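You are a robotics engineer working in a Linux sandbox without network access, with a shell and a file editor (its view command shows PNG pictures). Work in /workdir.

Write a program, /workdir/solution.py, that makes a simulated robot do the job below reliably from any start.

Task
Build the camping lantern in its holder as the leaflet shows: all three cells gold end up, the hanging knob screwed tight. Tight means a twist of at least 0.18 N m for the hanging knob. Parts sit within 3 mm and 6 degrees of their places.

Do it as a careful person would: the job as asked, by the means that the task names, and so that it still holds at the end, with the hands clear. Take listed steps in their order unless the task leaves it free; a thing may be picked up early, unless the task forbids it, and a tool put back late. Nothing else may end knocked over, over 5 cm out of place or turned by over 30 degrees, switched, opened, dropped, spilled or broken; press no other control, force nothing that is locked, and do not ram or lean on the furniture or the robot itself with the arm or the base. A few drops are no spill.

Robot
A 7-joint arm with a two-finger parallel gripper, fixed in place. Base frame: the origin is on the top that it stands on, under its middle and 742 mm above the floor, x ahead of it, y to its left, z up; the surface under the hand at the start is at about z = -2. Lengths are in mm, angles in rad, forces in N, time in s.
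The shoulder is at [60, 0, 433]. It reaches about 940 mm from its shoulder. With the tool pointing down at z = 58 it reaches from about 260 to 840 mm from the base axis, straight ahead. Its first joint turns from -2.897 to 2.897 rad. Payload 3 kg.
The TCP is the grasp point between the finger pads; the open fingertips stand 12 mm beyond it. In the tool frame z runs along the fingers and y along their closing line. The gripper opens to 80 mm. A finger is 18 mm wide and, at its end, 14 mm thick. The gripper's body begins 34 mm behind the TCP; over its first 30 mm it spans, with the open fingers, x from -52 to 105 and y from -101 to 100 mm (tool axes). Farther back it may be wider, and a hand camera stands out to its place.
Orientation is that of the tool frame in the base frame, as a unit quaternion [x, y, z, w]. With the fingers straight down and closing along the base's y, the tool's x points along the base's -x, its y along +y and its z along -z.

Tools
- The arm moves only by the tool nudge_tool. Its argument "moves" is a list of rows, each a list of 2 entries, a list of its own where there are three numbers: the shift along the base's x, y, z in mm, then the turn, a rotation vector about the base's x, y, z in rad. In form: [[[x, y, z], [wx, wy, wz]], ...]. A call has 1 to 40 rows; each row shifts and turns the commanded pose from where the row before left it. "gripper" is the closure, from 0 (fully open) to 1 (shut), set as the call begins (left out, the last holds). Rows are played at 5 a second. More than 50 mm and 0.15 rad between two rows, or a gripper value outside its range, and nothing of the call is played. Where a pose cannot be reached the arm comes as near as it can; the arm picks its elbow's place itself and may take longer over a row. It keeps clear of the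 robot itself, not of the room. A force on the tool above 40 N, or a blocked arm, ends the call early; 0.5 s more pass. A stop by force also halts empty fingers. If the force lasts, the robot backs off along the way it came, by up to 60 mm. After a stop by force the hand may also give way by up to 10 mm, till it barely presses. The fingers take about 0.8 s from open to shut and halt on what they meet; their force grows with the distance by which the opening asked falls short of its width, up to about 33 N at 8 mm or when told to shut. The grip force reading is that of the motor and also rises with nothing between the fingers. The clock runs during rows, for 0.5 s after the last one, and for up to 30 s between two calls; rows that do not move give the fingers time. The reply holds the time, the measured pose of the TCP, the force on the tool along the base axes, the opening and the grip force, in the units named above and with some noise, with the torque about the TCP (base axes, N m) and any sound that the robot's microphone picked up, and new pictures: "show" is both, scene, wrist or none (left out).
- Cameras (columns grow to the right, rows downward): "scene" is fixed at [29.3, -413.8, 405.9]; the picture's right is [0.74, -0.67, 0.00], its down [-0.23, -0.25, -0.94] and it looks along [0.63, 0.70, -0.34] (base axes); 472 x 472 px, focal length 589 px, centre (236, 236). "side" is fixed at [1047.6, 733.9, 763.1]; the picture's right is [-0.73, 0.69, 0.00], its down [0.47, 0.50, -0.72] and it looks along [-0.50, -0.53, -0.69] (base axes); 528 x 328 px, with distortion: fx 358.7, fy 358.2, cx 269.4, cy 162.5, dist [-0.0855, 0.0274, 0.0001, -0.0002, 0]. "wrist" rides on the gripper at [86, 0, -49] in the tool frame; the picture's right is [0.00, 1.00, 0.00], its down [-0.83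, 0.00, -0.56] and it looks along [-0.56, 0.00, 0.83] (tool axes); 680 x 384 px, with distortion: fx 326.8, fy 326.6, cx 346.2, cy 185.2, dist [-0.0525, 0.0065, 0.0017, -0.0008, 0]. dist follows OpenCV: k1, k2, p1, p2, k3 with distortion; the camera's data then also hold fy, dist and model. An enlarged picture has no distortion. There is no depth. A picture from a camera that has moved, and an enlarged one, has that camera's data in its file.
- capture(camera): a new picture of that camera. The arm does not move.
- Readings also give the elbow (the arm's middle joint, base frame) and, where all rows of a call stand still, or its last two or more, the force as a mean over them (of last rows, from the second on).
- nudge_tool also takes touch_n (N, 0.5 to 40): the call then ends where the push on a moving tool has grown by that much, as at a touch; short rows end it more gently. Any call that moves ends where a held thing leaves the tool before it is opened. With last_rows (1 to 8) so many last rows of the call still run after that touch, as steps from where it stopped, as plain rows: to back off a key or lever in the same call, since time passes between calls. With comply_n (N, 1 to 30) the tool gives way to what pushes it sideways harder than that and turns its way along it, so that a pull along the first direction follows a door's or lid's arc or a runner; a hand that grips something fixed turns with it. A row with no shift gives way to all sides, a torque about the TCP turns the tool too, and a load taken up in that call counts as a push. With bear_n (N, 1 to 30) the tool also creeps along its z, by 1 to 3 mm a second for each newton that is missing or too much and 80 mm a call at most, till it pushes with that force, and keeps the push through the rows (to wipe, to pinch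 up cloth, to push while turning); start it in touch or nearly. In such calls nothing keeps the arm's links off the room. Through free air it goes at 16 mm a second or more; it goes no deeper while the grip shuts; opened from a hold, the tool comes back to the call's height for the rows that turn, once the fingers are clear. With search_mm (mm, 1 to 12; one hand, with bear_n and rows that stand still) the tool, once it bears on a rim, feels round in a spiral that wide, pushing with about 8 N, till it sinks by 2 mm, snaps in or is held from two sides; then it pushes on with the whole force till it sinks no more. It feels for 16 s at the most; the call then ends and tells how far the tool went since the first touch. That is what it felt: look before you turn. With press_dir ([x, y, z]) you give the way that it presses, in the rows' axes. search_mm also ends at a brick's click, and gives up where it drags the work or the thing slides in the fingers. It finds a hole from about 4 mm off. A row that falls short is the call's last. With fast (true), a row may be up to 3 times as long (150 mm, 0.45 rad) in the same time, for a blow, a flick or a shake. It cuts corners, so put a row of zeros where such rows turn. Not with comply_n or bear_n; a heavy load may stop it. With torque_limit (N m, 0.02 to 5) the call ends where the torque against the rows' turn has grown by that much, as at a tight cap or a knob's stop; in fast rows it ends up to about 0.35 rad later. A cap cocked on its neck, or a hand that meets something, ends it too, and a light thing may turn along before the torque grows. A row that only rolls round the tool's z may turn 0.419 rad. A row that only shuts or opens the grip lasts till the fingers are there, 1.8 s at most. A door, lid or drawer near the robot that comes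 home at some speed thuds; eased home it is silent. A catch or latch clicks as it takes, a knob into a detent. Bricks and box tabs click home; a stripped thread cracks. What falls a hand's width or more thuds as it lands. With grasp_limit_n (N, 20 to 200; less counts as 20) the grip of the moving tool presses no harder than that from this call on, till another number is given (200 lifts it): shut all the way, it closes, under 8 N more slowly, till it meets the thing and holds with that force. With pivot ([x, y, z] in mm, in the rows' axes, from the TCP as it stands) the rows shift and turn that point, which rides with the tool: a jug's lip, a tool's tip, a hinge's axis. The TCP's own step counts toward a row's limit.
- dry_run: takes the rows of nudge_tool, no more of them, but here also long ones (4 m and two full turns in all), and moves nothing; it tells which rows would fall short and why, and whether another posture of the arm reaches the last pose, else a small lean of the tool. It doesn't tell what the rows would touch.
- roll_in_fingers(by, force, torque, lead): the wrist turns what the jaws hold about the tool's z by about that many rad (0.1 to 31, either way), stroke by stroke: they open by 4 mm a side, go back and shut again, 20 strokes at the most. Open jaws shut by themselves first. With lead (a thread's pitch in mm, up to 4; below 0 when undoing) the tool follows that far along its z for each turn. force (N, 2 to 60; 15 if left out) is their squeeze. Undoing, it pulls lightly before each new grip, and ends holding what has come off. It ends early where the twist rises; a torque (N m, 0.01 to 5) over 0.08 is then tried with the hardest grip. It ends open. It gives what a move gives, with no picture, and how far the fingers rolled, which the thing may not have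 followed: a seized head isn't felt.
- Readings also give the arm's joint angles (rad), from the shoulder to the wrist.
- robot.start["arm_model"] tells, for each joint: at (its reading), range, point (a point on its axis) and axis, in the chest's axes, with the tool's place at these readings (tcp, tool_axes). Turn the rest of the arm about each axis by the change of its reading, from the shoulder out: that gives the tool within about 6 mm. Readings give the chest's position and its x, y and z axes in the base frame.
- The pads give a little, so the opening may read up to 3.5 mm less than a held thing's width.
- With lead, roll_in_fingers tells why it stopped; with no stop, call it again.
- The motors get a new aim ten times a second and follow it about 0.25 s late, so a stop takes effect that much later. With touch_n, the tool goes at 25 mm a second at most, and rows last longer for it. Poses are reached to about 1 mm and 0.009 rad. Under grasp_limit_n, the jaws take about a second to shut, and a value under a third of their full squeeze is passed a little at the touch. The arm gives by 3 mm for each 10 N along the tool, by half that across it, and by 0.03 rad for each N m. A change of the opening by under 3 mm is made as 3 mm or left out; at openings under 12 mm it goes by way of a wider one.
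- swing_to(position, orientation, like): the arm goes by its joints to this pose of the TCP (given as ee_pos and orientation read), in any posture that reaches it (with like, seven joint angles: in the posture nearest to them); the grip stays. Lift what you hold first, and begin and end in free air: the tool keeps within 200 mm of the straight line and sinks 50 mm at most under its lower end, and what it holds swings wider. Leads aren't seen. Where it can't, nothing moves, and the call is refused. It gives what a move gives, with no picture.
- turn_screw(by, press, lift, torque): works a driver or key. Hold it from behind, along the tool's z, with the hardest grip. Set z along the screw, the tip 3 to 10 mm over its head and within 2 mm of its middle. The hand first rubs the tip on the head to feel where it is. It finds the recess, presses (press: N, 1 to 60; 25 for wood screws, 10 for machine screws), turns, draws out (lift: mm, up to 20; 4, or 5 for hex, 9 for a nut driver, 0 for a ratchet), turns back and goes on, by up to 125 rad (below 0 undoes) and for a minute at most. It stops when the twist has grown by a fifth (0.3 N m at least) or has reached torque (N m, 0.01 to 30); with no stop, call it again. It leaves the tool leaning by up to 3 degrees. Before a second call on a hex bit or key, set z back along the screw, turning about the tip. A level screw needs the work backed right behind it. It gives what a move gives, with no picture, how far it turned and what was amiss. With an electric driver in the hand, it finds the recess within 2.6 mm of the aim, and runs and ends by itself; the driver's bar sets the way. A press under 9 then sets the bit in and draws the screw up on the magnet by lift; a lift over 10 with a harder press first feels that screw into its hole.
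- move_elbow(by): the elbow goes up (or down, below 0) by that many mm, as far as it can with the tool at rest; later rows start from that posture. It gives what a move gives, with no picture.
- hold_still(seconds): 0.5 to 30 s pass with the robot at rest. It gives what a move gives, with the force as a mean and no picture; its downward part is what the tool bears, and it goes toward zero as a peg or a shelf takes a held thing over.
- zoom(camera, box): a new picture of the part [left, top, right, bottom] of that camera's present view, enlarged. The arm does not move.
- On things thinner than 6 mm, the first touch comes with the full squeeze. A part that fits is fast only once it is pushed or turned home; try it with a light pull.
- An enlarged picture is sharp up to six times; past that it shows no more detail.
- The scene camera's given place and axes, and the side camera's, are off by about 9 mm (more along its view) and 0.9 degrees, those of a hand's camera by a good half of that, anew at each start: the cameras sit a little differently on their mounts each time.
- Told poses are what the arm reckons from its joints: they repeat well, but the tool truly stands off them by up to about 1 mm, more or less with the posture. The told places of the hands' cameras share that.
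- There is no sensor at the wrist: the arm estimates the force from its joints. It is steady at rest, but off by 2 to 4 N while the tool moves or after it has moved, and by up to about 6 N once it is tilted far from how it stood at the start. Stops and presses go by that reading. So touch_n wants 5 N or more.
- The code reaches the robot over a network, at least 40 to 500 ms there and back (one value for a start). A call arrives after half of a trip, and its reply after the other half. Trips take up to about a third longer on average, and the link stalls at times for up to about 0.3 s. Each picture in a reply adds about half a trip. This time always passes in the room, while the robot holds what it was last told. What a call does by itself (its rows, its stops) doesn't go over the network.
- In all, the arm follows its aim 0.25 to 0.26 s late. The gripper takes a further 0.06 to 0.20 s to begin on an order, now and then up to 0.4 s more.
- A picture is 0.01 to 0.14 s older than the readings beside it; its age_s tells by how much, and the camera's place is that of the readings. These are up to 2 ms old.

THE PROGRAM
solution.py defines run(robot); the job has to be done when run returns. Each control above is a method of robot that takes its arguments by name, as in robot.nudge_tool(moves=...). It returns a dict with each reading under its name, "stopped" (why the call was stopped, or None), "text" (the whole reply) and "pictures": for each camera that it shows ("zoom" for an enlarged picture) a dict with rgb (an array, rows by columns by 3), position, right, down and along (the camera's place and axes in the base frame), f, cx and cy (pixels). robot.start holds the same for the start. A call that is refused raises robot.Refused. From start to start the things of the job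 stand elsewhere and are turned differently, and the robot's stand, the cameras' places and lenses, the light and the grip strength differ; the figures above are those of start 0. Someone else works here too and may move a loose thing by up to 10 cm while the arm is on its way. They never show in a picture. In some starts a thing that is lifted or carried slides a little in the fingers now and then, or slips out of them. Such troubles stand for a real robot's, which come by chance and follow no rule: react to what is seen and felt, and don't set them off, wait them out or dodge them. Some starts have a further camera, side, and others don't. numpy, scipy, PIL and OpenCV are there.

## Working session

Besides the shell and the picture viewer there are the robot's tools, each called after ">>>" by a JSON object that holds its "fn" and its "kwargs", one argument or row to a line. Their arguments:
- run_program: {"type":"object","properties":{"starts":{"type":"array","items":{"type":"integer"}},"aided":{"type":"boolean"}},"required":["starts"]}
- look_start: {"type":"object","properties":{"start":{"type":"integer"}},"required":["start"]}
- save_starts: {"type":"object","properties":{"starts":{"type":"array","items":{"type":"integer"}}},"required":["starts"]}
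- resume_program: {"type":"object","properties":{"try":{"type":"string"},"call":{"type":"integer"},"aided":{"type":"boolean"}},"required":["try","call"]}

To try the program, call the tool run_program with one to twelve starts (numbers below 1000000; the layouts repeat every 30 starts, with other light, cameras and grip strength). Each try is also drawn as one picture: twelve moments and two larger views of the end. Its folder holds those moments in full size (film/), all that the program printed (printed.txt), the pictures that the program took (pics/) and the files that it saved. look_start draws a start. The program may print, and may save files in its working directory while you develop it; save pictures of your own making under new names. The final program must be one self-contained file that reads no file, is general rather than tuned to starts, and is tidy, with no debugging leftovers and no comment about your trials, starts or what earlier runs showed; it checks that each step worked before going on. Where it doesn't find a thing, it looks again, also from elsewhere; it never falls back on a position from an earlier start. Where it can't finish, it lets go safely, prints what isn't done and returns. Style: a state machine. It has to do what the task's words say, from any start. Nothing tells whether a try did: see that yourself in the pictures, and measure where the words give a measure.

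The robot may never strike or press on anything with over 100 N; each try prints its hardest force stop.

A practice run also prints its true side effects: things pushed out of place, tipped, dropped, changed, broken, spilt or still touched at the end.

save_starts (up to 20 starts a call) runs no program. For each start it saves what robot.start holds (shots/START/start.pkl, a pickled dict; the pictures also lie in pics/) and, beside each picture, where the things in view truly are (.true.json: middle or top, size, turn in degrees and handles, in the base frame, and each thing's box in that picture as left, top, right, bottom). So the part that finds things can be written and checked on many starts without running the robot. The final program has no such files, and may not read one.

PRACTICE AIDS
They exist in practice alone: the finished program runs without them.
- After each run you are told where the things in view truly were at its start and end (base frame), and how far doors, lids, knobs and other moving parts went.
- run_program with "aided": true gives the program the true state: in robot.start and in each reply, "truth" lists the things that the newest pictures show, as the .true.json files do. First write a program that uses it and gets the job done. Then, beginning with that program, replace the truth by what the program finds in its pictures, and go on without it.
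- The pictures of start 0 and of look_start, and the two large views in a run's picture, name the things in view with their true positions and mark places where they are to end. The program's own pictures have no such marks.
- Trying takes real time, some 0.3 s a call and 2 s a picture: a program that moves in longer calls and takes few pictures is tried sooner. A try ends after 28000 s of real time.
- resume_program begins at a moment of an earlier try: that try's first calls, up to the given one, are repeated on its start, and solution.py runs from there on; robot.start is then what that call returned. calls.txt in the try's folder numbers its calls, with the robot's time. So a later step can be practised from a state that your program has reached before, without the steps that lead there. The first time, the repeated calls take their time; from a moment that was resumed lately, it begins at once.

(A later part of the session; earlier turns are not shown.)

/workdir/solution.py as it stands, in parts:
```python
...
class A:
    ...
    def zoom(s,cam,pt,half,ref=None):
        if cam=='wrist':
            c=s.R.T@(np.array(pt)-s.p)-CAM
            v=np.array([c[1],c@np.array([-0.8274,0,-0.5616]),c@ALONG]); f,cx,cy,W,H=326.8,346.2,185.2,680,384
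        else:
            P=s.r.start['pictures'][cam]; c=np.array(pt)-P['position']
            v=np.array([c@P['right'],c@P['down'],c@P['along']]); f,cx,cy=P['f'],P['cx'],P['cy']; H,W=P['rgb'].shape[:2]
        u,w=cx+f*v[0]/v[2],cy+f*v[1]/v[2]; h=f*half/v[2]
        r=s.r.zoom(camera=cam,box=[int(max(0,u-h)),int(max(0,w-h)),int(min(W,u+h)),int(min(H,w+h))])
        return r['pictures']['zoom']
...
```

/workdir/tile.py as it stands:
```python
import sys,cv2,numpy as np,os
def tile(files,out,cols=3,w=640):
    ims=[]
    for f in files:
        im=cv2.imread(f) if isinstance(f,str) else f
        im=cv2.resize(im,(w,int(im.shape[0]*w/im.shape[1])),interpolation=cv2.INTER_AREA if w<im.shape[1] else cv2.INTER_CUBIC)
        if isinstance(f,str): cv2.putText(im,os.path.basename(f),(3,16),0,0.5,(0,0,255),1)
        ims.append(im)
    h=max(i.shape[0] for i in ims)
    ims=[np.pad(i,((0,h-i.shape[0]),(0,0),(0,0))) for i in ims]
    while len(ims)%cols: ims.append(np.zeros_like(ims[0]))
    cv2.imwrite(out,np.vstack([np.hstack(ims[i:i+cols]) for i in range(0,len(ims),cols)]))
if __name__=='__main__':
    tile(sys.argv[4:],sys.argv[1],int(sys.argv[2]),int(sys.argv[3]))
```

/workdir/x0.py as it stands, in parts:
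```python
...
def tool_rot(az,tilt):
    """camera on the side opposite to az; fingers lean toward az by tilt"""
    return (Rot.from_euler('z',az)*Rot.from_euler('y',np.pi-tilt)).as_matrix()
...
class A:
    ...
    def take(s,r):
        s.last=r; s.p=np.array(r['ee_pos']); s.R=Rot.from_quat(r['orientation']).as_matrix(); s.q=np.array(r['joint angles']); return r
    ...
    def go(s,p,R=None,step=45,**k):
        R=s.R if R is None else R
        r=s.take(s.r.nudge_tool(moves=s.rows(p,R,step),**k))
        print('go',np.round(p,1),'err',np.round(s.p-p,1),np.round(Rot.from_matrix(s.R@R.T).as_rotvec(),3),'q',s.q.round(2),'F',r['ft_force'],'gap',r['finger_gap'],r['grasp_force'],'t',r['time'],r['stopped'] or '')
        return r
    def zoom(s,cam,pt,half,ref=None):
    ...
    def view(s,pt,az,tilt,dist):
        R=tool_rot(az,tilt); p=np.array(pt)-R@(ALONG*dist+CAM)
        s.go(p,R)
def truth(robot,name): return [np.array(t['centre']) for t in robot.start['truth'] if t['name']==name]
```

View /tmp/a.png

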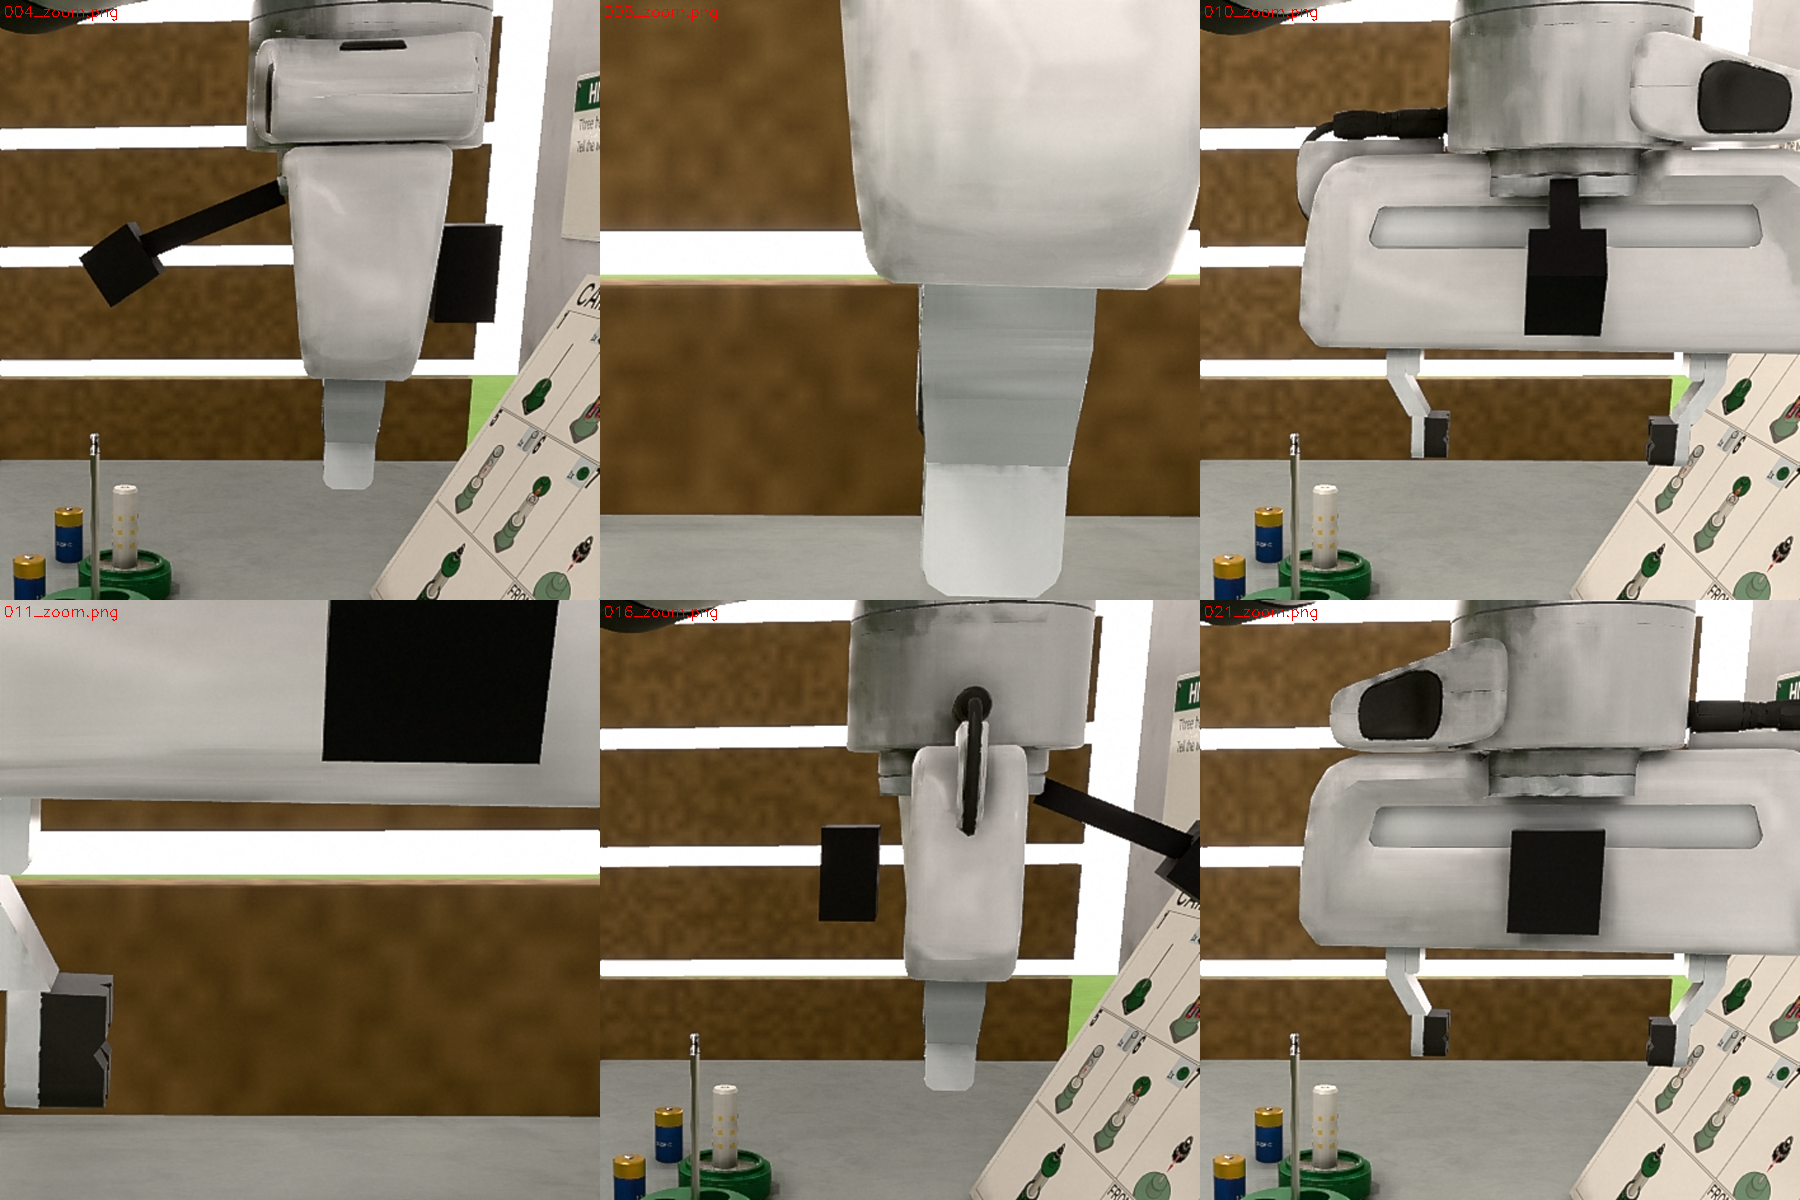

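View /tmp/b.png

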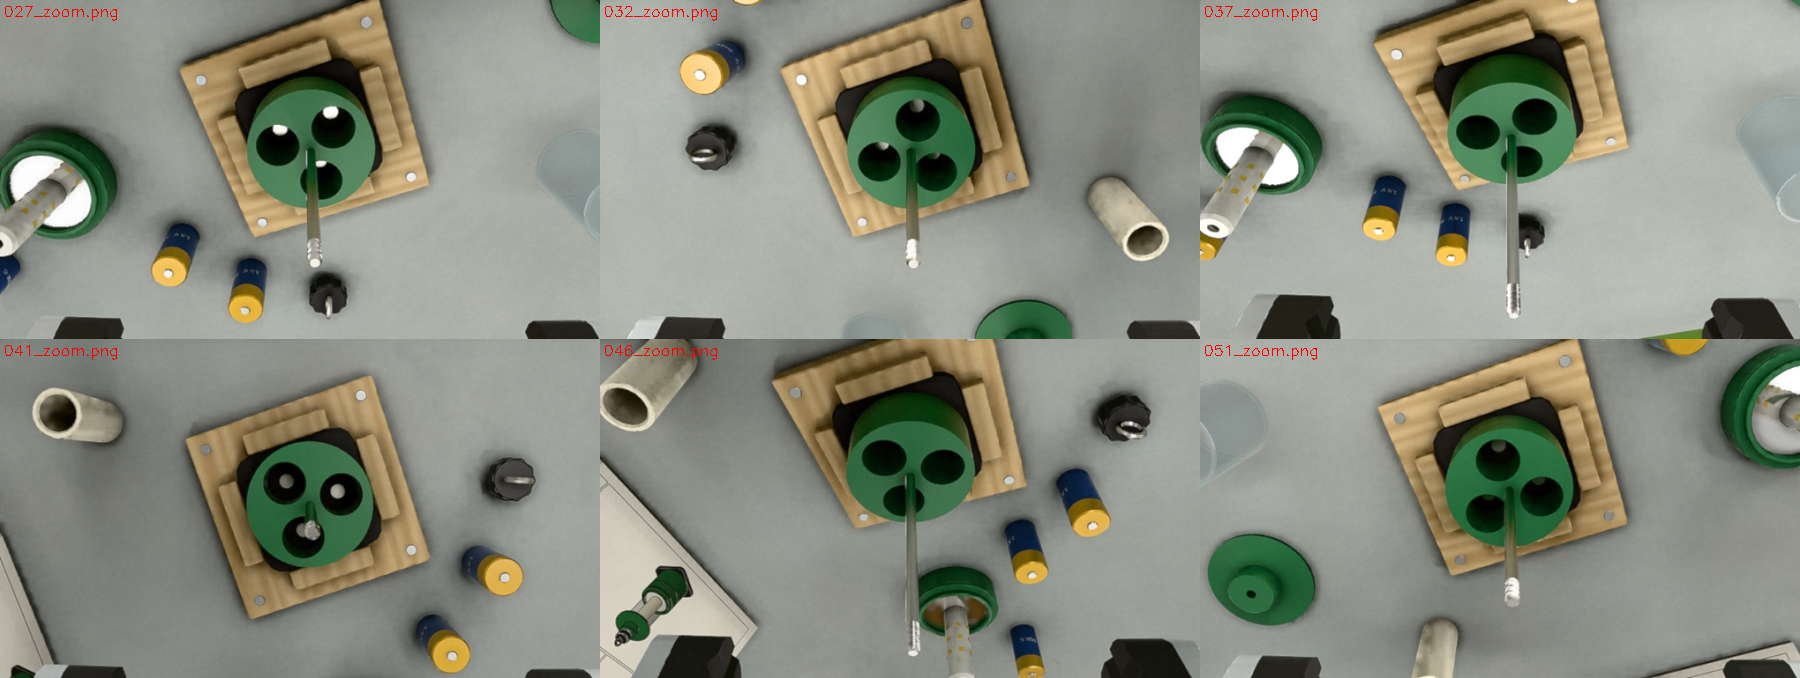

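```bash
cd /workdir
cat x0.py - > solution.py <<'E'
def run(robot):
    a=A(robot)
    P=robot.start['pictures']['scene']
    data=[]
    def snap(name,pt,half,held=False):
        a.take(robot.hold_still(seconds=0.5))
        z=a.zoom('wrist',pt,half); data.append(dict(name=name,pic=z,p=a.p,R=a.R,q=a.q,pt=pt,held=held))
    b=truth(robot,'lantern base')[0]; b[2]=50
    az=np.arctan2(b[1],b[0]-60)
    for daz,t,dist in [(-np.pi/2,-0.2,300),(0,0.2,280),(0,-0.5,300),(np.pi/2,0.2,280),(np.pi,-0.2,300),(np.pi/2,-0.2,400)]:
        a.view(b,az+daz,t,dist)
        snap('base',b,50); snap('base',b+[0,0,120],20)
    T=-4
    for name,half,gz in [('lamp deck',60,80),('lantern hood',48,21),('hanging knob',25,16),('large cell',35,42),('diffuser tube',45,58),('lantern globe',55,60)]:
        c=truth(robot,name)[0]
        az=np.arctan2(c[1],c[0]-60)
        for daz,t,dist in [(0,0.2,330),(0,-0.45,320),(1.3,0.0,330),(-1.0,0.,330)]:
            a.view(c,az+daz,t,dist); snap(name,c,half)
        if name in('hanging knob',): az+=0.3
        if name=='large cell': az=0.8
        if name=='diffuser tube': az=0.1
        R=tool_rot(az,0)
        a.go([c[0],c[1],250],R)
        a.go([c[0],c[1],T+gz+50],R); snap(name,c,half)
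        a.go([c[0],c[1],T+gz],R,step=20); snap(name,c,half)
        a.take(robot.nudge_tool(moves=[[[0,0,0],[0,0,0]]],gripper=1)); print(name,a.last['finger_gap'],a.last['grasp_force'],a.last['ft_force'])
        a.go([c[0],c[1],290],R); snap(name,a.p+[0,0,c[2]-T-gz],half,True); robot.capture(camera='wrist')
        if name not in('diffuser tube','lantern globe'):
            p=np.array([400,200,330.])
            a.go(p,tool_rot(np.pi/2,0))
            a.go(p,tool_rot(np.pi/2,-0.9))
            a.zoom('scene',a.p+a.R[:,2]*gz*0.8,half)
            a.go(p,tool_rot(np.pi/2,0))
            a.zoom('scene',a.p+[0,0,c[2]-T-gz],half)
            a.go([c[0],c[1],290],R)
        a.go([c[0],c[1],T+gz+10],R)
        a.go([c[0],c[1],T+gz-5],R,step=2,touch_n=6)
        a.take(robot.nudge_tool(moves=[[[0,0,0],[0,0,0]]],gripper=0))
        a.go([c[0],c[1],250],R)
    pickle.dump(data,open('data.pkl','wb'))
E
```

```text
(no output)
```

>>> {"fn": "run_program", "kwargs": {
  "starts": [9],
  "aided": true
}}

```text
start 9: the program ran to its end; ended at 278 s after 222 calls; force stops 0; side effects: none; picture: runs/005_start9/film.png
truly, at the start (base frame, mm): large cell middle [80.0, 612.0, 21.0], turned 117.0 degrees; large cell middle [134.0, 807.0, 21.0], turned -54.0 degrees; large cell middle [124.0, 655.0, 21.0], turned 108.0 degrees; lamp deck middle [193.0, 727.0, 41.0], turned 12.0 degrees; diffuser tube middle [326.0, 446.0, 29.0], turned -133.0 degrees; lantern globe middle [115.0, 351.0, 31.0], turned -163.0 degrees; lantern hood middle [243.0, 321.0, 6.0], turned 74.0 degrees; hanging knob middle [49.0, 555.0, 13.0], turned 163.0 degrees; lantern base middle [192.0, 536.0, 89.0], turned -85.0 degrees; lantern leaflet middle [514.0, 531.0, 128.0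], turned -85.0 degrees
truly, at the end (base frame, mm): large cell middle [80.0, 612.0, 21.0], turned 117.0 degrees; large cell middle [134.0, 807.0, 21.0], turned -54.0 degrees; large cell middle [124.0, 655.0, 21.0], turned 108.0 degrees; lamp deck middle [193.0, 726.0, 41.0], turned 12.0 degrees; diffuser tube middle [326.0, 446.0, 29.0], turned -132.0 degrees; lantern globe middle [115.0, 351.0, 31.0], turned -163.0 degrees; lantern hood middle [243.0, 321.0, 6.0], turned 74.0 degrees; hanging knob middle [49.0, 554.0, 13.0], turned 163.0 degrees; lantern base middle [192.0, 536.0, 89.0], turned -85.0 degrees
9.3 26.8 t 234.4 
go [326. 446.  64.] err [-0.3 -0.9  0.3] [ 0.    -0.002  0.004] q [ 0.47  0.78  0.45  2.16 -0.91  0.4   1.57] F [-0.4, -0.7, -0.9] gap 29.3 26.7 t 237.4 
go [326. 446.  49.] err [ 0.2 -0.2  5.4] [-0.     0.    -0.008] q [ 0.49  0.8   0.43  2.14 -0.92  0.39  1.58] F [-0.1, 0.6, 0.4] gap 29.3 27.3 t 239.5 stopped in row 8: the force on the tool changed by as much as was asked; the commanded pose now lies on the row's line, as far along as the tool got
go [326. 446. 250.] err [ 0.4 -0.8  0.2] [ 0.002 -0.006  0.   ] q [ 0.12  0.33  0.9   2.32 -0.44  0.65  1.24] F [-0.5, -0.1, -1.6] gap 79.9 0.1 t 242.4 
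go [ 93.  210.9 230.8] err [65.1 66.4  4.8] [-0.041  0.048 -0.359] q [ 0.39 -0.68  1.23  3.03  1.28  0.62 -0.64] F [-0.2, -0.1, -1.4] gap 79.9 0.1 t 244.9 
go [116.5 360.4 266.1] err [0.  0.3 0.9] [-0.004 -0.009  0.005] q [-0.14 -0.41  1.57  2.49  0.4   1.17 -0.33] F [-0.1, -0.2, -1.4] gap 79.9 0.0 t 247.8 
go [205.4 309.9 255. ] err [ 0.8 -0.7 -0.6] [-0.002 -0.002  0.005] q [ 0.47 -0.34  0.77  2.89  0.45  0.55 -1.91] F [-0.7, 0.7, -0.5] gap 79.9 0.0 t 251.6 
go [ 24.1 310.9 255. ] err [-0.9  0.6 -0.8] [ 0.004 -0.001 -0.004] q [ 0.96 -0.5   0.92  2.95  0.7   0.62  0.8 ] F [1.4, -0.8, -0.7] gap 79.9 0.0 t 257.6 
go [115. 351. 250.] err [1.6 0.4 0.2] [ 0.003 -0.     0.008] q [ 0.83 -0.25  0.65  2.86  0.31  0.5  -0.23] F [-2.5, 0.0, -0.1] gap 79.9 0.1 t 260.9 
go [115. 351. 106.] err [-1.3 -0.6  0.9] [-0.003 -0.003 -0.003] q [ 1.14  0.38  0.09  2.73 -0.83  0.05  0.65] F [-0.7, -0.7, -0.4] gap 79.9 0.1 t 262.4 
go [115. 351.  56.] err [ 0.2 -0.3  0. ] [-0.004 -0.001 -0.003] q [ 1.4   0.59 -0.17  2.63 -0.92 -0.11  0.77] F [-0.5, -0.5, -0.5] gap 79.9 0.1 t 264.7 
lantern globe 58.0 26.6 [-0.4, -0.5, -0.5]
go [115. 351. 290.] err [ 0.4 -0.2 -0.7] [ 0.     0.006 -0.   ] q [ 0.8  -0.41  0.68  2.83  0.42  0.68 -0.3 ] F [-0.7, -1.1, -1.8] gap 58.0 26.7 t 269.6 
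go [115. 351.  66.] err [-0.5 -0.4 -0.6] [ 0.001 -0.002 -0.003] q [ 1.34  0.56 -0.13  2.63 -1.03 -0.08  0.86] F [-0.2, -0.4, -2.0] gap 58.0 27.0 t 272.6 
go [115. 351.  51.] err [0.4 0.2 5.5] [ 0.001 -0.002 -0.003] q [ 1.4   0.59 -0.18  2.61 -1.04 -0.11  0.87] F [-0.9, -0.2, 1.3] gap 58.0 26.9 t 274.6 stopped in row 7: the force on the tool changed by as much as was asked; the commanded pose now lies on the row's line, as far along as the tool got
go [115. 351. 250.] err [-0.1 -0.5 -0.9] [-0.002 -0.004  0.005] q [ 0.74 -0.26  0.76  2.85  0.36  0.51 -0.26] F [-1.0, 0.2, -1.7] gap 79.9 0.1 t 277.6
```

```bash
cd /workdir; ls runs/005_start9; grep -v -e '^go' runs/005_start9/printed.txt; grep stopped runs/005_start9/printed.txt | cut -c1-190; python3 - <<'E'
import glob,json,pickle,cv2
from tile import tile
fs=[f for f in sorted(glob.glob('runs/005_start9/pics/*zoom.png')) if cv2.imread(f).shape[0]==472]
tile(fs,'/tmp/a.png',4,400)
d=pickle.load(open(glob.glob('runs/005_start9/**/data.pkl',recursive=True)[0],'rb'))
sel=[x for x in d if x['name']!='base']
tile([x['pic']['rgb'][:,:,::-1].copy() for i,x in enumerate(sel) if i%7 in(0,1,4,6)],'/tmp/b.png',4,480)
E
```

```text
calls.txt
data.pkl
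film
film.png
pics
printed.txt
solution.py
lamp deck 20.4 26.6 [0.6, 0.0, -1.4]
lantern hood 34.3 26.9 [0.3, 0.8, 0.4]
hanging knob 30.2 27.2 [-0.5, -1.4, -1.3]
large cell 25.9 26.9 [0.5, 0.0, -2.1]
diffuser tube 29.3 26.7 [-0.1, 0.7, -0.7]
lantern globe 58.0 26.6 [-0.4, -0.5, -0.5]
go [193. 727.  71.] err [0.5 0.1 4.7] [-0.002 -0.001 -0.003] q [ 1.18  1.16  0.29  1.22 -0.37  0.82  0.18] F [-0.1, 0.5, -0.3] gap 20.4 27.2 t 71.9 stopped in row 8: the force on the tool ch
go [243. 321.  12.] err [-0.1 -0.1  5.1] [-0.001  0.002 -0.001] q [ 0.47  0.78  0.3   2.4  -1.65  0.21  1.29] F [-0.6, 0.3, -0.1] gap 34.3 26.8 t 116.7 stopped in row 7: the force on the too
go [ 49. 555.   7.] err [ 0.1 -0.2  5.6] [-0.002  0.001 -0.002] q [-0.96 -1.    2.65  1.94  1.04  0.48 -0.98] F [-0.2, -0.5, 0.2] gap 30.2 26.5 t 163.2 stopped in row 7: the force on the too
go [ 80. 612.  33.] err [-0.5  0.3  4.8] [ 0.003 -0.003 -0.001] q [-0.98 -1.07  2.53  1.77  0.99  0.64  0.15] F [-1.7, -0.8, -1.0] gap 25.9 27.3 t 206.1 stopped in row 7: the force on the to
go [326. 446.  49.] err [ 0.2 -0.2  5.4] [-0.     0.    -0.008] q [ 0.49  0.8   0.43  2.14 -0.92  0.39  1.58] F [-0.1, 0.6, 0.4] gap 29.3 27.3 t 239.5 stopped in row 8: the force on the tool
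go [115. 351.  51.] err [0.4 0.2 5.5] [ 0.001 -0.002 -0.003] q [ 1.4   0.59 -0.18  2.61 -1.04 -0.11  0.87] F [-0.9, -0.2, 1.3] gap 58.0 26.9 t 274.6 stopped in row 7: the force on the tool c
```

View /tmp/a.png

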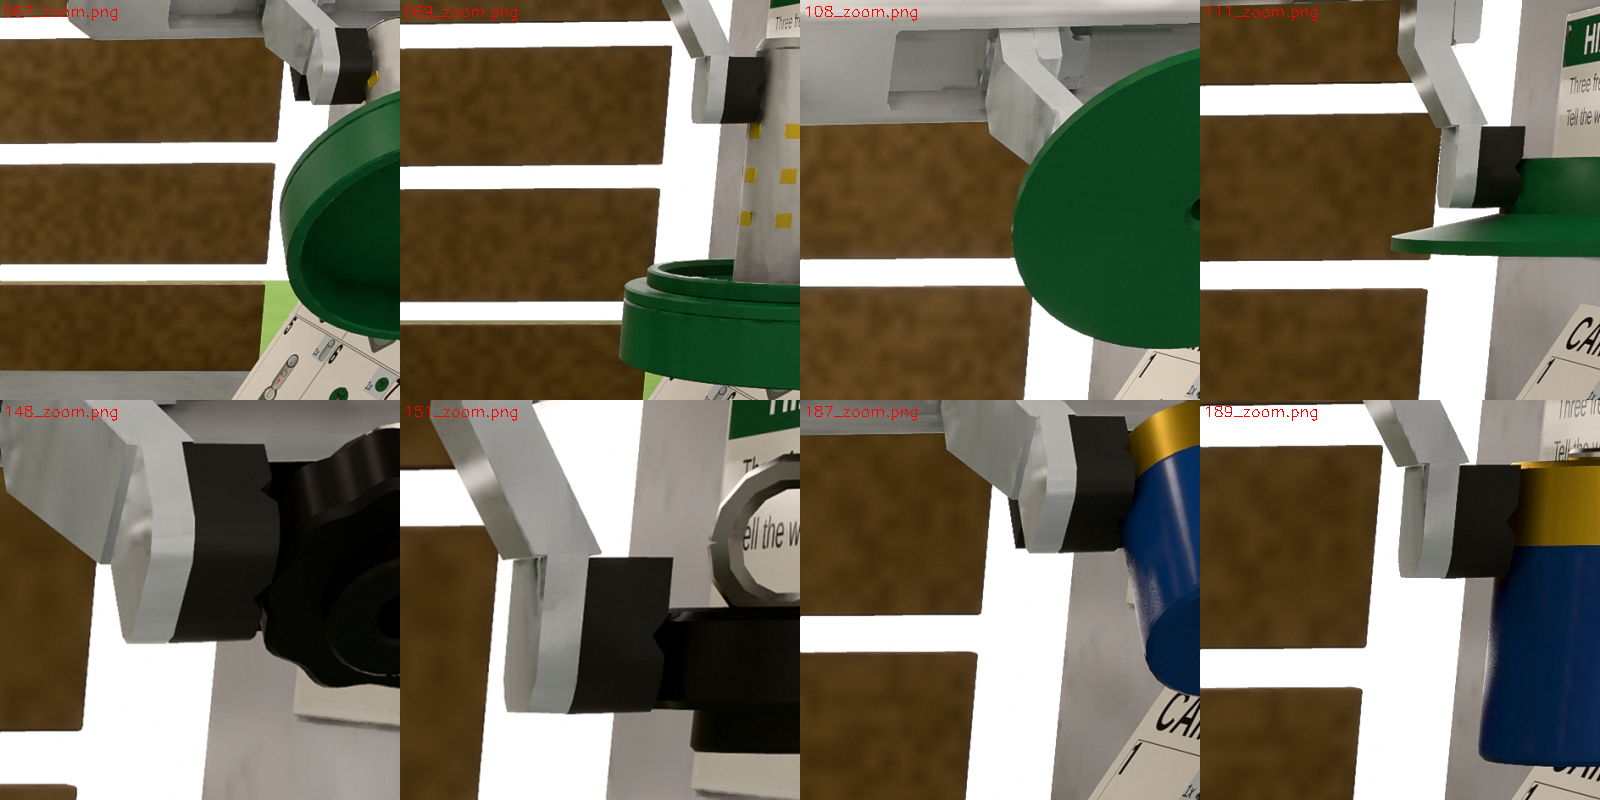

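View /tmp/b.png

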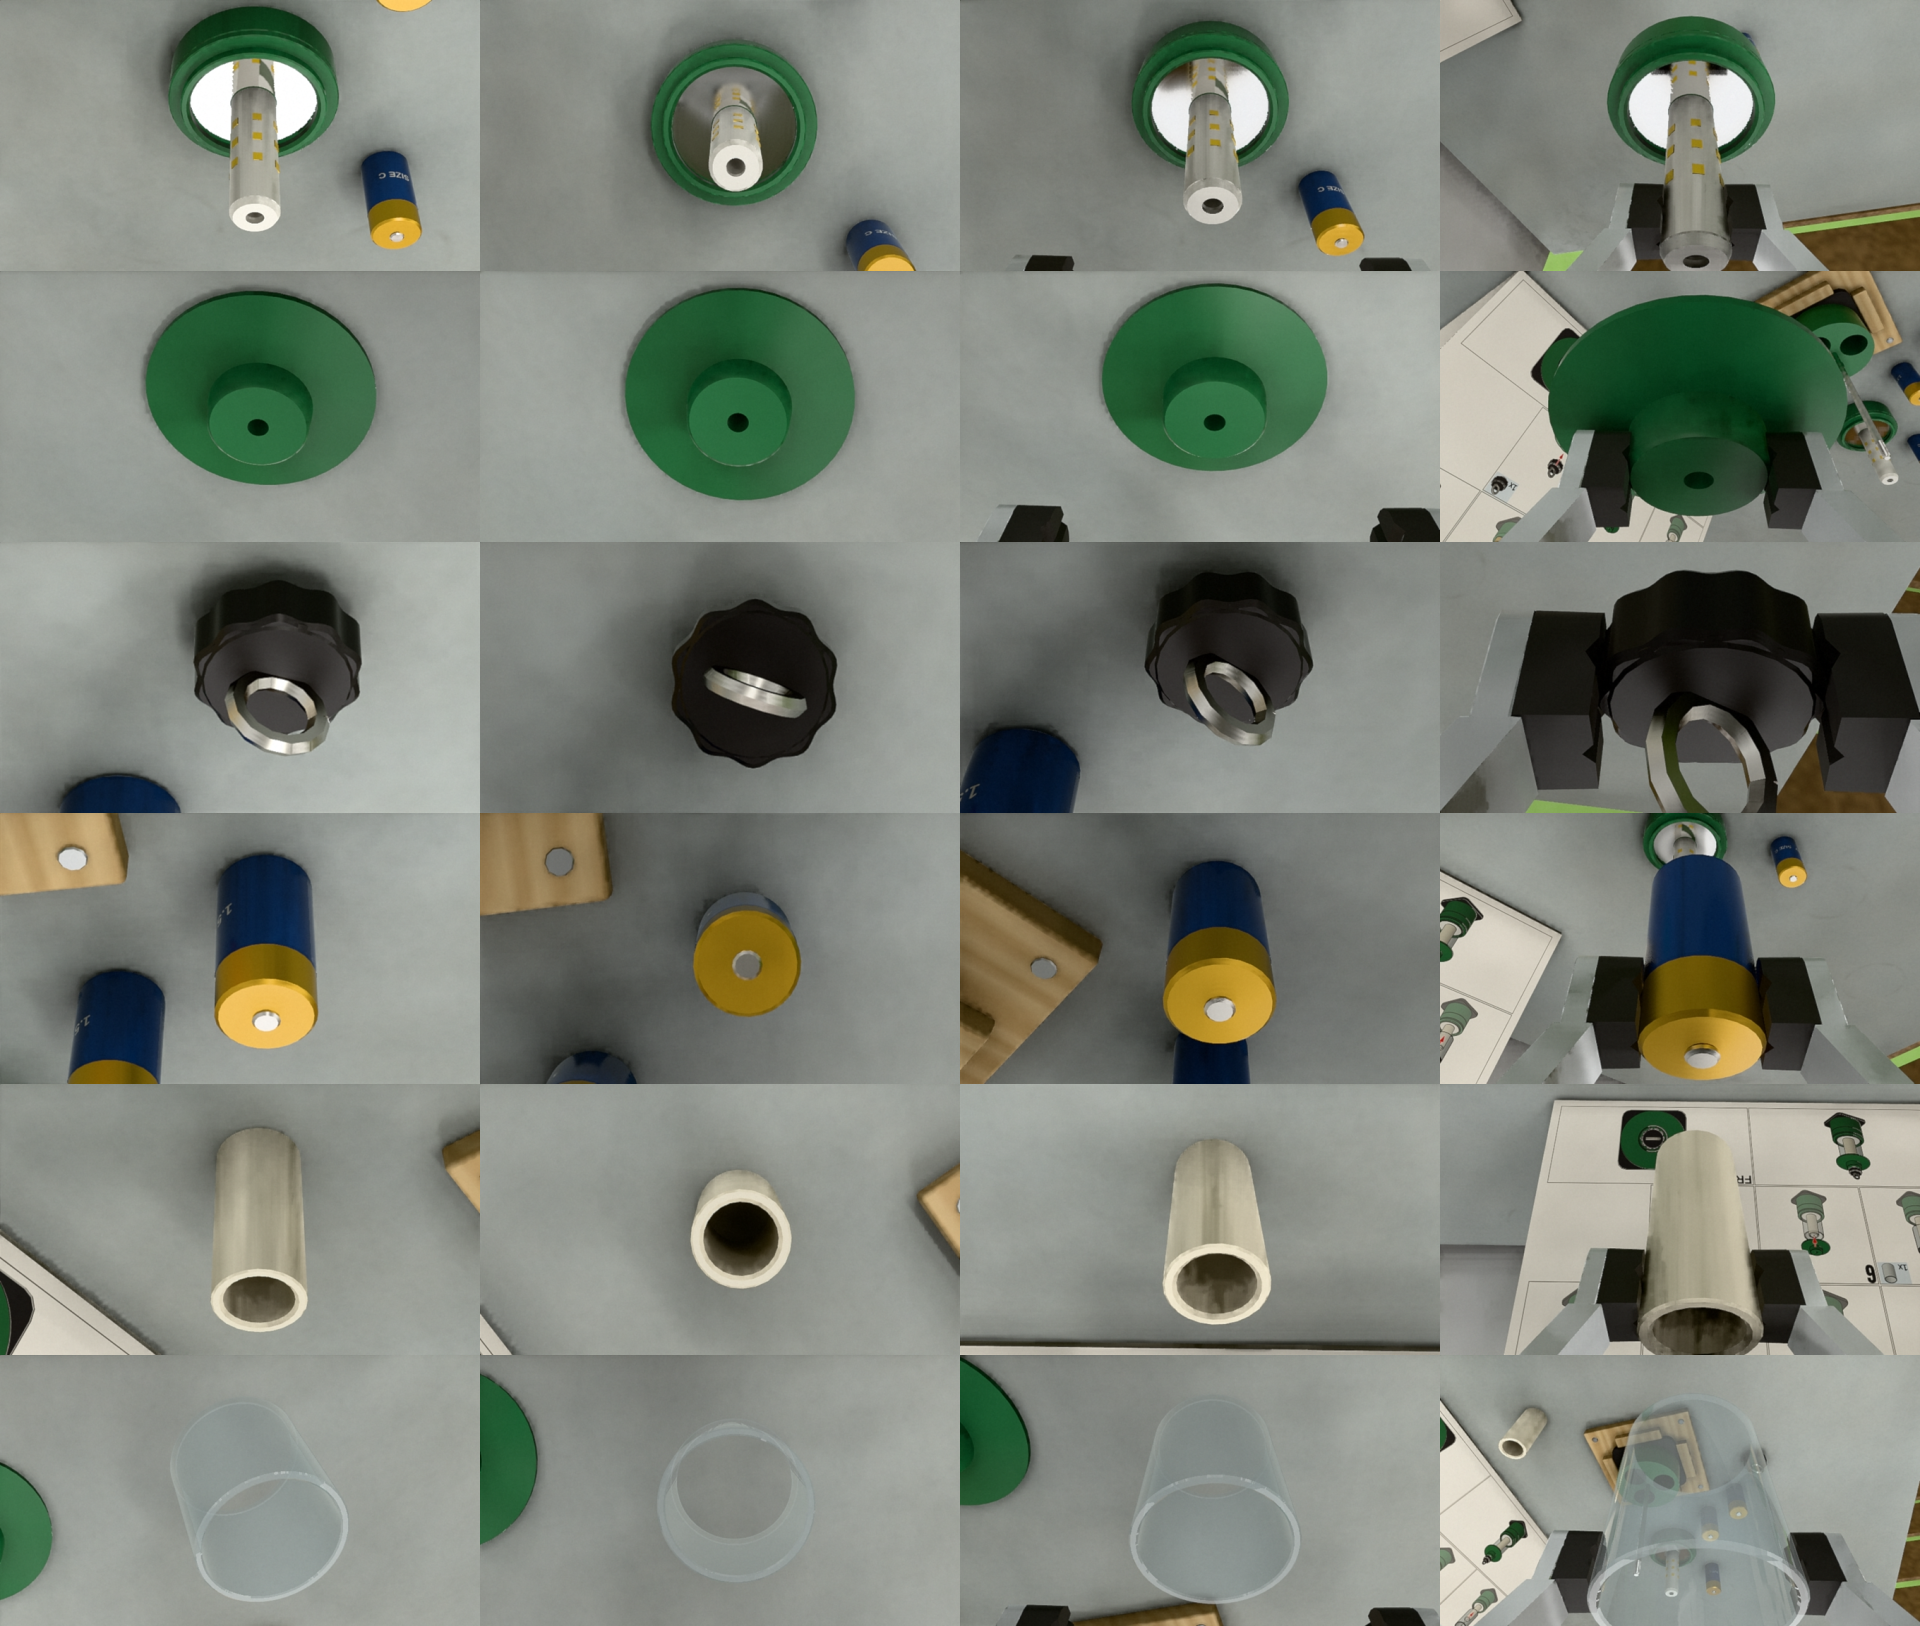

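```bash
mkdir -p /workdir/src && cd /workdir
cat > src/a_geometry.py <<'E'
"""Builds the camping lantern: three cells, lamp deck, diffuser, globe, hood and hanging knob.

Lengths are in mm, angles in rad, forces in N. The states of the job are in class Job.
"""
from dataclasses import dataclass, field

import cv2
import numpy as np
from scipy import ndimage
from scipy.spatial.transform import Rotation

UP = np.array([0.0, 0.0, 1.0])


# ---------------------------------------------------------------- geometry

def unit(v):
    v = np.asarray(v, float)
    return v / np.maximum(np.linalg.norm(v, axis=-1, keepdims=True), 1e-12)


def turn(vector):
    return Rotation.from_rotvec(vector).as_matrix()


def turn_between(start, end):
    return Rotation.from_matrix(end @ start.T).as_rotvec()


def heading(angle):
    """The level unit vector(s) at that bearing."""
    return np.stack([np.cos(angle), np.sin(angle), np.zeros_like(angle)], axis=-1)


def bearing(v):
    return float(np.arctan2(v[1], v[0]))


def wrap(angle):
    return (angle + np.pi) % (2 * np.pi) - np.pi


def level_distance(a, b):
    return np.linalg.norm((np.asarray(a) - np.asarray(b))[..., :2], axis=-1)


def angle_between(a, b):
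    return float(np.arccos(np.clip(unit(a) @ unit(b), -1, 1)))


def aligning(a, b):
    """The least turn that takes direction a to direction b."""
    return turn(unit(np.cross(a, b)) * angle_between(a, b))


@dataclass
class Pose:
    p: np.ndarray
    R: np.ndarray = field(default_factory=lambda: np.eye(3))

    def __post_init__(self):
        self.p = np.array(self.p, float)

    def __call__(self, points):
        return np.asarray(points, float) @ self.R.T + self.p

    def __matmul__(self, other):
        return Pose(self(other.p), self.R @ other.R)

    def inverse(self):
        return Pose(-self.R.T @ self.p, self.R.T)

    def shifted(self, by):
        return Pose(self.p + by, self.R)

    @property
    def axis(self):
        return self.R[:, 2]


def small_pose(x):
    """A pose from three shifts and a rotation vector."""
    return Pose(x[:3], turn(x[3:6]))


E
cat > geo.py <<'E'
exec(open('src/a_geometry.py').read())
import pickle
from scipy.optimize import least_squares
D=pickle.load(open('runs/005_start9/data.pkl','rb'))
def told(pic):
    u,_,vt=np.linalg.svd(np.column_stack([pic['right'],pic['down'],pic['along']])); return Pose(pic['position'],u@vt)
def proj(pic,m,X,off=0.5,fs=1):
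    c=(told(pic)@small_pose(m)).inverse()(X)
    return c[:,:2]/c[:,2:]*pic['f']*fs+[pic['cx']-off,pic['cy']-off]
def circ(c,r,n=60):
    a=np.arange(n)*2*np.pi/n; return np.array(c)+r*heading(a),heading(a+np.pi/2)
def edges(pic,uv,nrm,W):
    im=cv2.GaussianBlur(pic['rgb'].astype(np.float32),(0,0),1.0)
    d=np.arange(-W-1,W+1.01,0.5)
    P=(uv[:,None]+nrm[:,None]*d[None,:,None]).astype(np.float32)
    s=cv2.remap(im,P[...,0],P[...,1],cv2.INTER_LINEAR,borderMode=cv2.BORDER_REPLICATE)
    g=np.linalg.norm(s[:,4:]-s[:,:-4],axis=2); d=d[2:-2]
    k=np.clip(g.argmax(1),1,len(d)-2); i=np.arange(len(k))
    a,b,c=g[i,k-1],g[i,k],g[i,k+1]
    o=d[k]+0.5*np.clip(0.5*(a-c)/(a-2*b+c-1e-6),-1,1)
    ok=(b>8)&(uv[:,0]>3)&(uv[:,0]<676)&(uv[:,1]>3)&(uv[:,1]<381)
    return o,ok
if __name__=='__main__':
    V=[d['pic'] for d in D if d['name']=='base']
    def model(x,pic):
        b=x[6:9]; yaw,R,rw,rp,rr=x[9:14]
        P=[circ(b,R,120)]+[circ(b+rp*heading(yaw+k*2*np.pi/3),rw) for k in range(3)]
        v=unit((told(pic).p-b)*[1,1,0]); s=np.cross(UP,v)
        z=np.linspace(30,105,30)[:,None]*UP
        dd=level_distance(told(pic).p,b); 
        if dd>40:
          for sg in(1,-1): P.append((b+z+rr*(sg*s*np.sqrt(1-(rr/dd)**2)+v*rr/dd),np.tile(UP,(30,1))))
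        return np.vstack([p[0] for p in P]),np.vstack([p[1] for p in P])
    # start from well blobs
    x=np.r_[np.zeros(6),192,536,50,np.radians(-85),38,14,21,3,0.5,1]
    def wells(pic):
        im=pic['rgb'].astype(int); g=((im[...,1]-im[...,0])>35).astype(np.uint8)
        n,l,st,c=cv2.connectedComponentsWithStats(g); k=1+st[1:,4].argmax(); 
        return st[k]
    best=None
    for yaw in np.radians([-85,-55,-25,5]):
        x=np.r_[np.zeros(6),192,536,50,yaw,38,14,21,3,0.5,1]
        for it,W in enumerate((30,20,20,12,8,5,3,2,2)):
            obs=[]
            for pic in (V[::2] if it<5 else V):
                X,T=model(x,pic); uv=proj(pic,x[:6],X,*x[14:]); t=unit(proj(pic,x[:6],X+0.1*T,*x[14:])-uv); n=t[:,::-1]*[1,-1]
                o,ok=edges(pic,uv,n,W); obs.append((pic,uv+n*o[:,None],n,ok))
            def res(x):
                return np.concatenate([(((proj(pic,x[:6],model(x,pic)[0],*x[14:])-e)*n).sum(1))[ok] for pic,e,n,ok in obs]+[(x[14:]-[0.5,1])*([1000,1e5] if it<6 else [1,1e5])])
            r=least_squares(res,x,loss='cauchy',f_scale=W/4,x_scale='jac',max_nfev=15); x=r.x
        print(np.round(x,4),len(r.fun),np.median(abs(r.fun)))
        if best is None or len(r.fun)>best[0]: best=(len(r.fun),x)
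    x=best[1]; np.save('/tmp/x9.npy',x)
    ims=[]
    for pic in V:
        im=pic['rgb'][:,:,::-1].copy()
        X=np.vstack([model(x,pic)[0],circ([x[6],x[7],171],2.4,12)[0]])
        for u in proj(pic,x[:6],X,*x[14:]): cv2.circle(im,tuple(np.round(u*16).astype(int)),14,(0,0,255),-1,cv2.LINE_AA,4)
        ims.append(im)
    from tile import tile
    tile(ims[:8],'/tmp/a.png',4,480)
E
time python3 geo.py
```

```text
[-4.912700e+00  2.510000e-01 -3.204200e+00  5.800000e-03 -3.900000e-03
 -9.060000e-02  1.920878e+02  5.357047e+02  4.942160e+01 -8.674000e-01
  4.015650e+01  1.359810e+01  2.108590e+01 -5.600000e-03  4.850000e-01
  1.000000e+00] 2142 0.5027820630811941
[-4.888700e+00  2.493000e-01 -3.278800e+00  5.700000e-03 -4.000000e-03
 -9.080000e-02  1.920866e+02  5.357081e+02  4.944010e+01 -8.673000e-01
  4.016350e+01  1.360080e+01  2.108900e+01  4.200000e-03  4.819000e-01
  1.000000e+00] 2141 0.5037219466142653
[-4.524900e+00 -3.580000e-02 -2.984800e+00  5.400000e-03 -5.000000e-03
 -8.600000e-02  1.919672e+02  5.357288e+02  4.925320e+01 -5.645000e-01
  4.013270e+01  1.951870e+01  2.102000e+01 -2.600000e-03  1.026900e+00
  1.000000e+00] 1545 0.8589459882386872
[-4.872300e+00 -3.220000e-02 -3.924400e+00  5.300000e-03 -4.100000e-03
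 -9.000000e-02  1.920009e+02  5.356932e+02  4.920780e+01  1.775000e-01
  4.026270e+01  1.230740e+01  2.821880e+01  1.200000e-03  1.006300e+00
  1.000000e+00] 1514 0.8540779560547155
real	0m16.153s
user	0m30.678s
sys	0m0.485s
```

View /tmp/a.png

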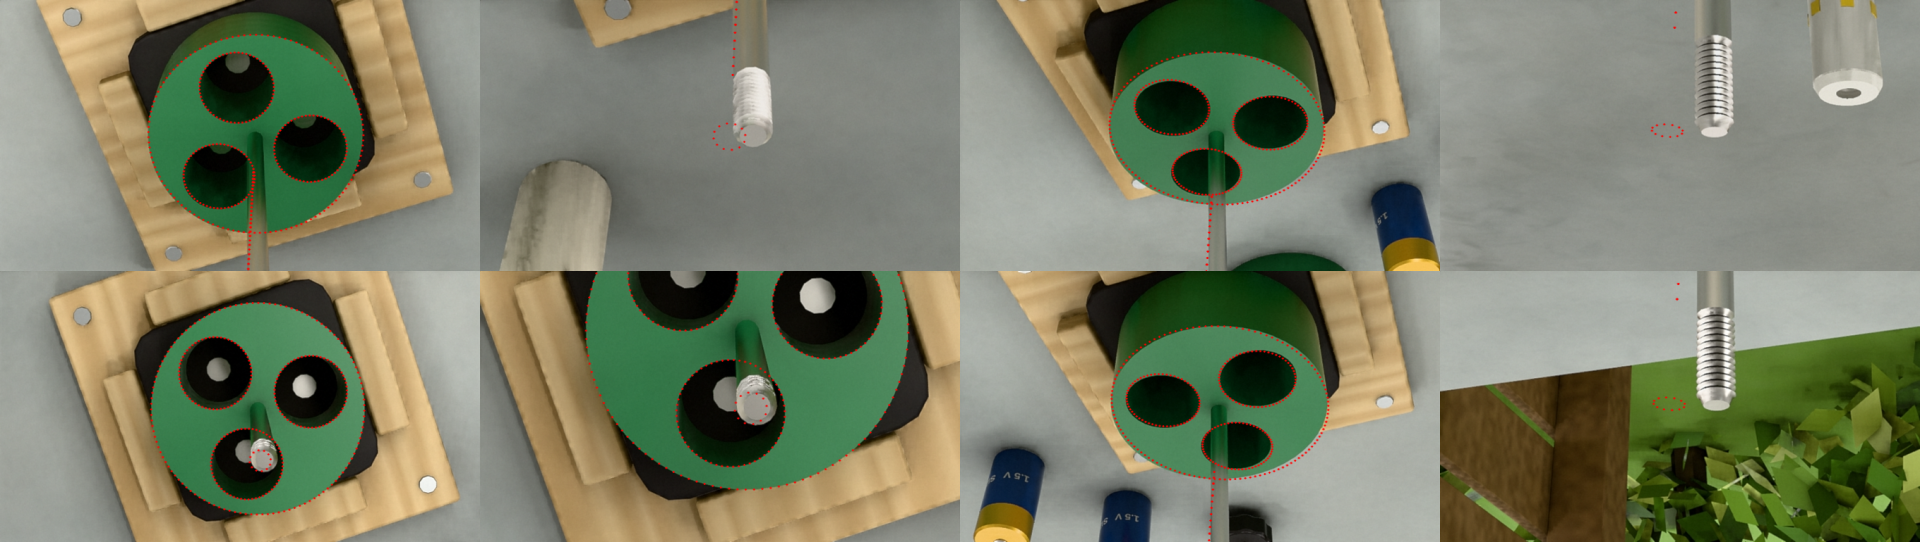

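```bash
cd /workdir && export OMP_NUM_THREADS=1 && python3 - <<'E'
s=open('geo.py').read()
s=s.replace("for yaw in np.radians([-85,-55,-25,5]):","for yaw in [-0.96]:").replace("yaw,38,14,21,3","yaw,40,13.6,21,3")
s=s.replace("+[(x[14:]-[0.5,1])*","+[x[3:6]*(3000 if it<4 else 10),(x[10:14]-[40,13.6,21,3])*(100 if it<5 else 0)]+[(x[14:]-[0.5,1])*")
open('geo.py','w').write(s)
E
python3 geo.py; cat > geo2.py <<'E'
from geo import *
from tile import tile
np.set_printoptions(suppress=True,precision=3)
x=np.load('/tmp/x9.npy'); m=x[:6]; print(x)
# unproject each picture to the vertical plane through the part's axis
T=-4.3
C={'lamp deck':(193,727),'lantern hood':(243,321),'hanging knob':(49,555),'large cell':(80,612),'diffuser tube':(326,446),'lantern globe':(115,351)}
rims={'lamp deck':[(40,0.5,'near'),(40,20,'far'),(3.6,90.4,'all'),(10.3,88,'far'),(10.3,20.5,'near'),(30,20.5,'far'),(35,25.5,'all')],
'lantern hood':[(42,0,'near'),(42,2.5,'far'),(3.7,20,'all'),(17,20,'all')],
'large cell':[(13,.5,'near'),(13,36,'near'),(13,48,'far')],
'diffuser tube':[(15,0.5,'near'),(15,66.3,'far'),(11.5,67,'all')],
'lantern globe':[(29,0,'near'),(29,70,'far'),(27,0,'far'),(27,70,'all')]}
ims=[]
for name,rs in rims.items():
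    V=[d['pic'] for d in D if d['name']==name and not d['held']][:5]
    def model(x,pic):
        P=[];Tn=[]
        for k,(r,z,vis) in enumerate(rs):
            c=np.array([x[0],x[1],T+x[3+2*k]]); X,t=circ(c,x[2+2*k],80)
            v=told(pic).p-[*C[name],0]; f=(heading(np.arange(80)*2*np.pi/80)@v-r)/np.hypot(*v[:2])
            keep={'near':f>0.25,'far':f<-0.25,'all':f<9}[vis]
            P.append(X[keep]);Tn.append(t[keep])
        return np.vstack(P),np.vstack(Tn)
    x=np.r_[C[name],np.array([r[:2] for r in rs]).ravel()].astype(float); x0=x.copy()
    for it,W in enumerate((10,8,6,4,3,2)):
        obs=[]
        for pic in V:
            X,Tn=model(x,pic); uv=proj(pic,m,X); t=unit(proj(pic,m,X+0.1*Tn)-uv); n=t[:,::-1]*[1,-1]
            o,ok=edges(pic,uv,n,W); obs.append((pic,uv+n*o[:,None],n,ok))
        res=lambda x:np.concatenate([(((proj(pic,m,model(x,pic)[0])-e)*n).sum(1))[ok] for pic,e,n,ok in obs]+[(x-x0)[2:]*(10 if it<1 else 0.1)])
        r=least_squares(res,x,loss='cauchy',f_scale=W/4,max_nfev=15); x=r.x
    print(name,x[:2],x[2:].reshape(-1,2).round(2).tolist(),np.median(abs(r.fun)))
    for pic in V[0],V[4]:
        im=pic['rgb'][:,:,::-1].copy()
        for u in proj(pic,m,model(x,pic)[0]): cv2.circle(im,tuple(np.round(u*16).astype(int)),10,(0,0,255),-1,cv2.LINE_AA,4)
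        ims.append(im[:,170:555])
tile(ims[::2]+ims[1::2],'/tmp/a.png',5,385)
E
python3 geo2.py
```

```text
[-4.282600e+00  2.835000e-01 -2.090500e+00  7.000000e-03 -6.300000e-03
 -6.200000e-03  1.920517e+02  5.358330e+02  4.960340e+01 -9.525000e-01
  3.998630e+01  1.353910e+01  2.100140e+01  2.945400e+00  5.534000e-01
  1.000000e+00] 2219 0.19343214111875548
[ -4.283   0.284  -2.09    0.007  -0.006  -0.006 192.052 535.833  49.603
  -0.953  39.986  13.539  21.001   2.945   0.553   1.   ]
lamp deck [193.557 727.349] [[39.96, 0.41], [40.08, 21.0], [3.68, 90.34], [10.35, 88.53], [11.03, 22.14], [30.3, 18.85], [32.26, 31.17]] 0.46747587880207225
lantern hood [243.031 320.836] [[42.07, 0.62], [41.95, 3.23], [3.68, 20.23], [17.23, 20.7]] 0.37886037146510565
large cell [ 80.164 611.683] [[12.86, 0.11], [12.46, 33.94], [13.04, 46.68]] 0.7240201922807468
diffuser tube [326.167 445.816] [[14.83, 0.6], [14.85, 66.67], [11.15, 65.89]] 0.5210410615688736
lantern globe [115.422 351.365] [[27.29, 0.94], [27.65, 69.61], [24.52, 5.02], [27.44, 70.22]] 0.8543225092870371
```

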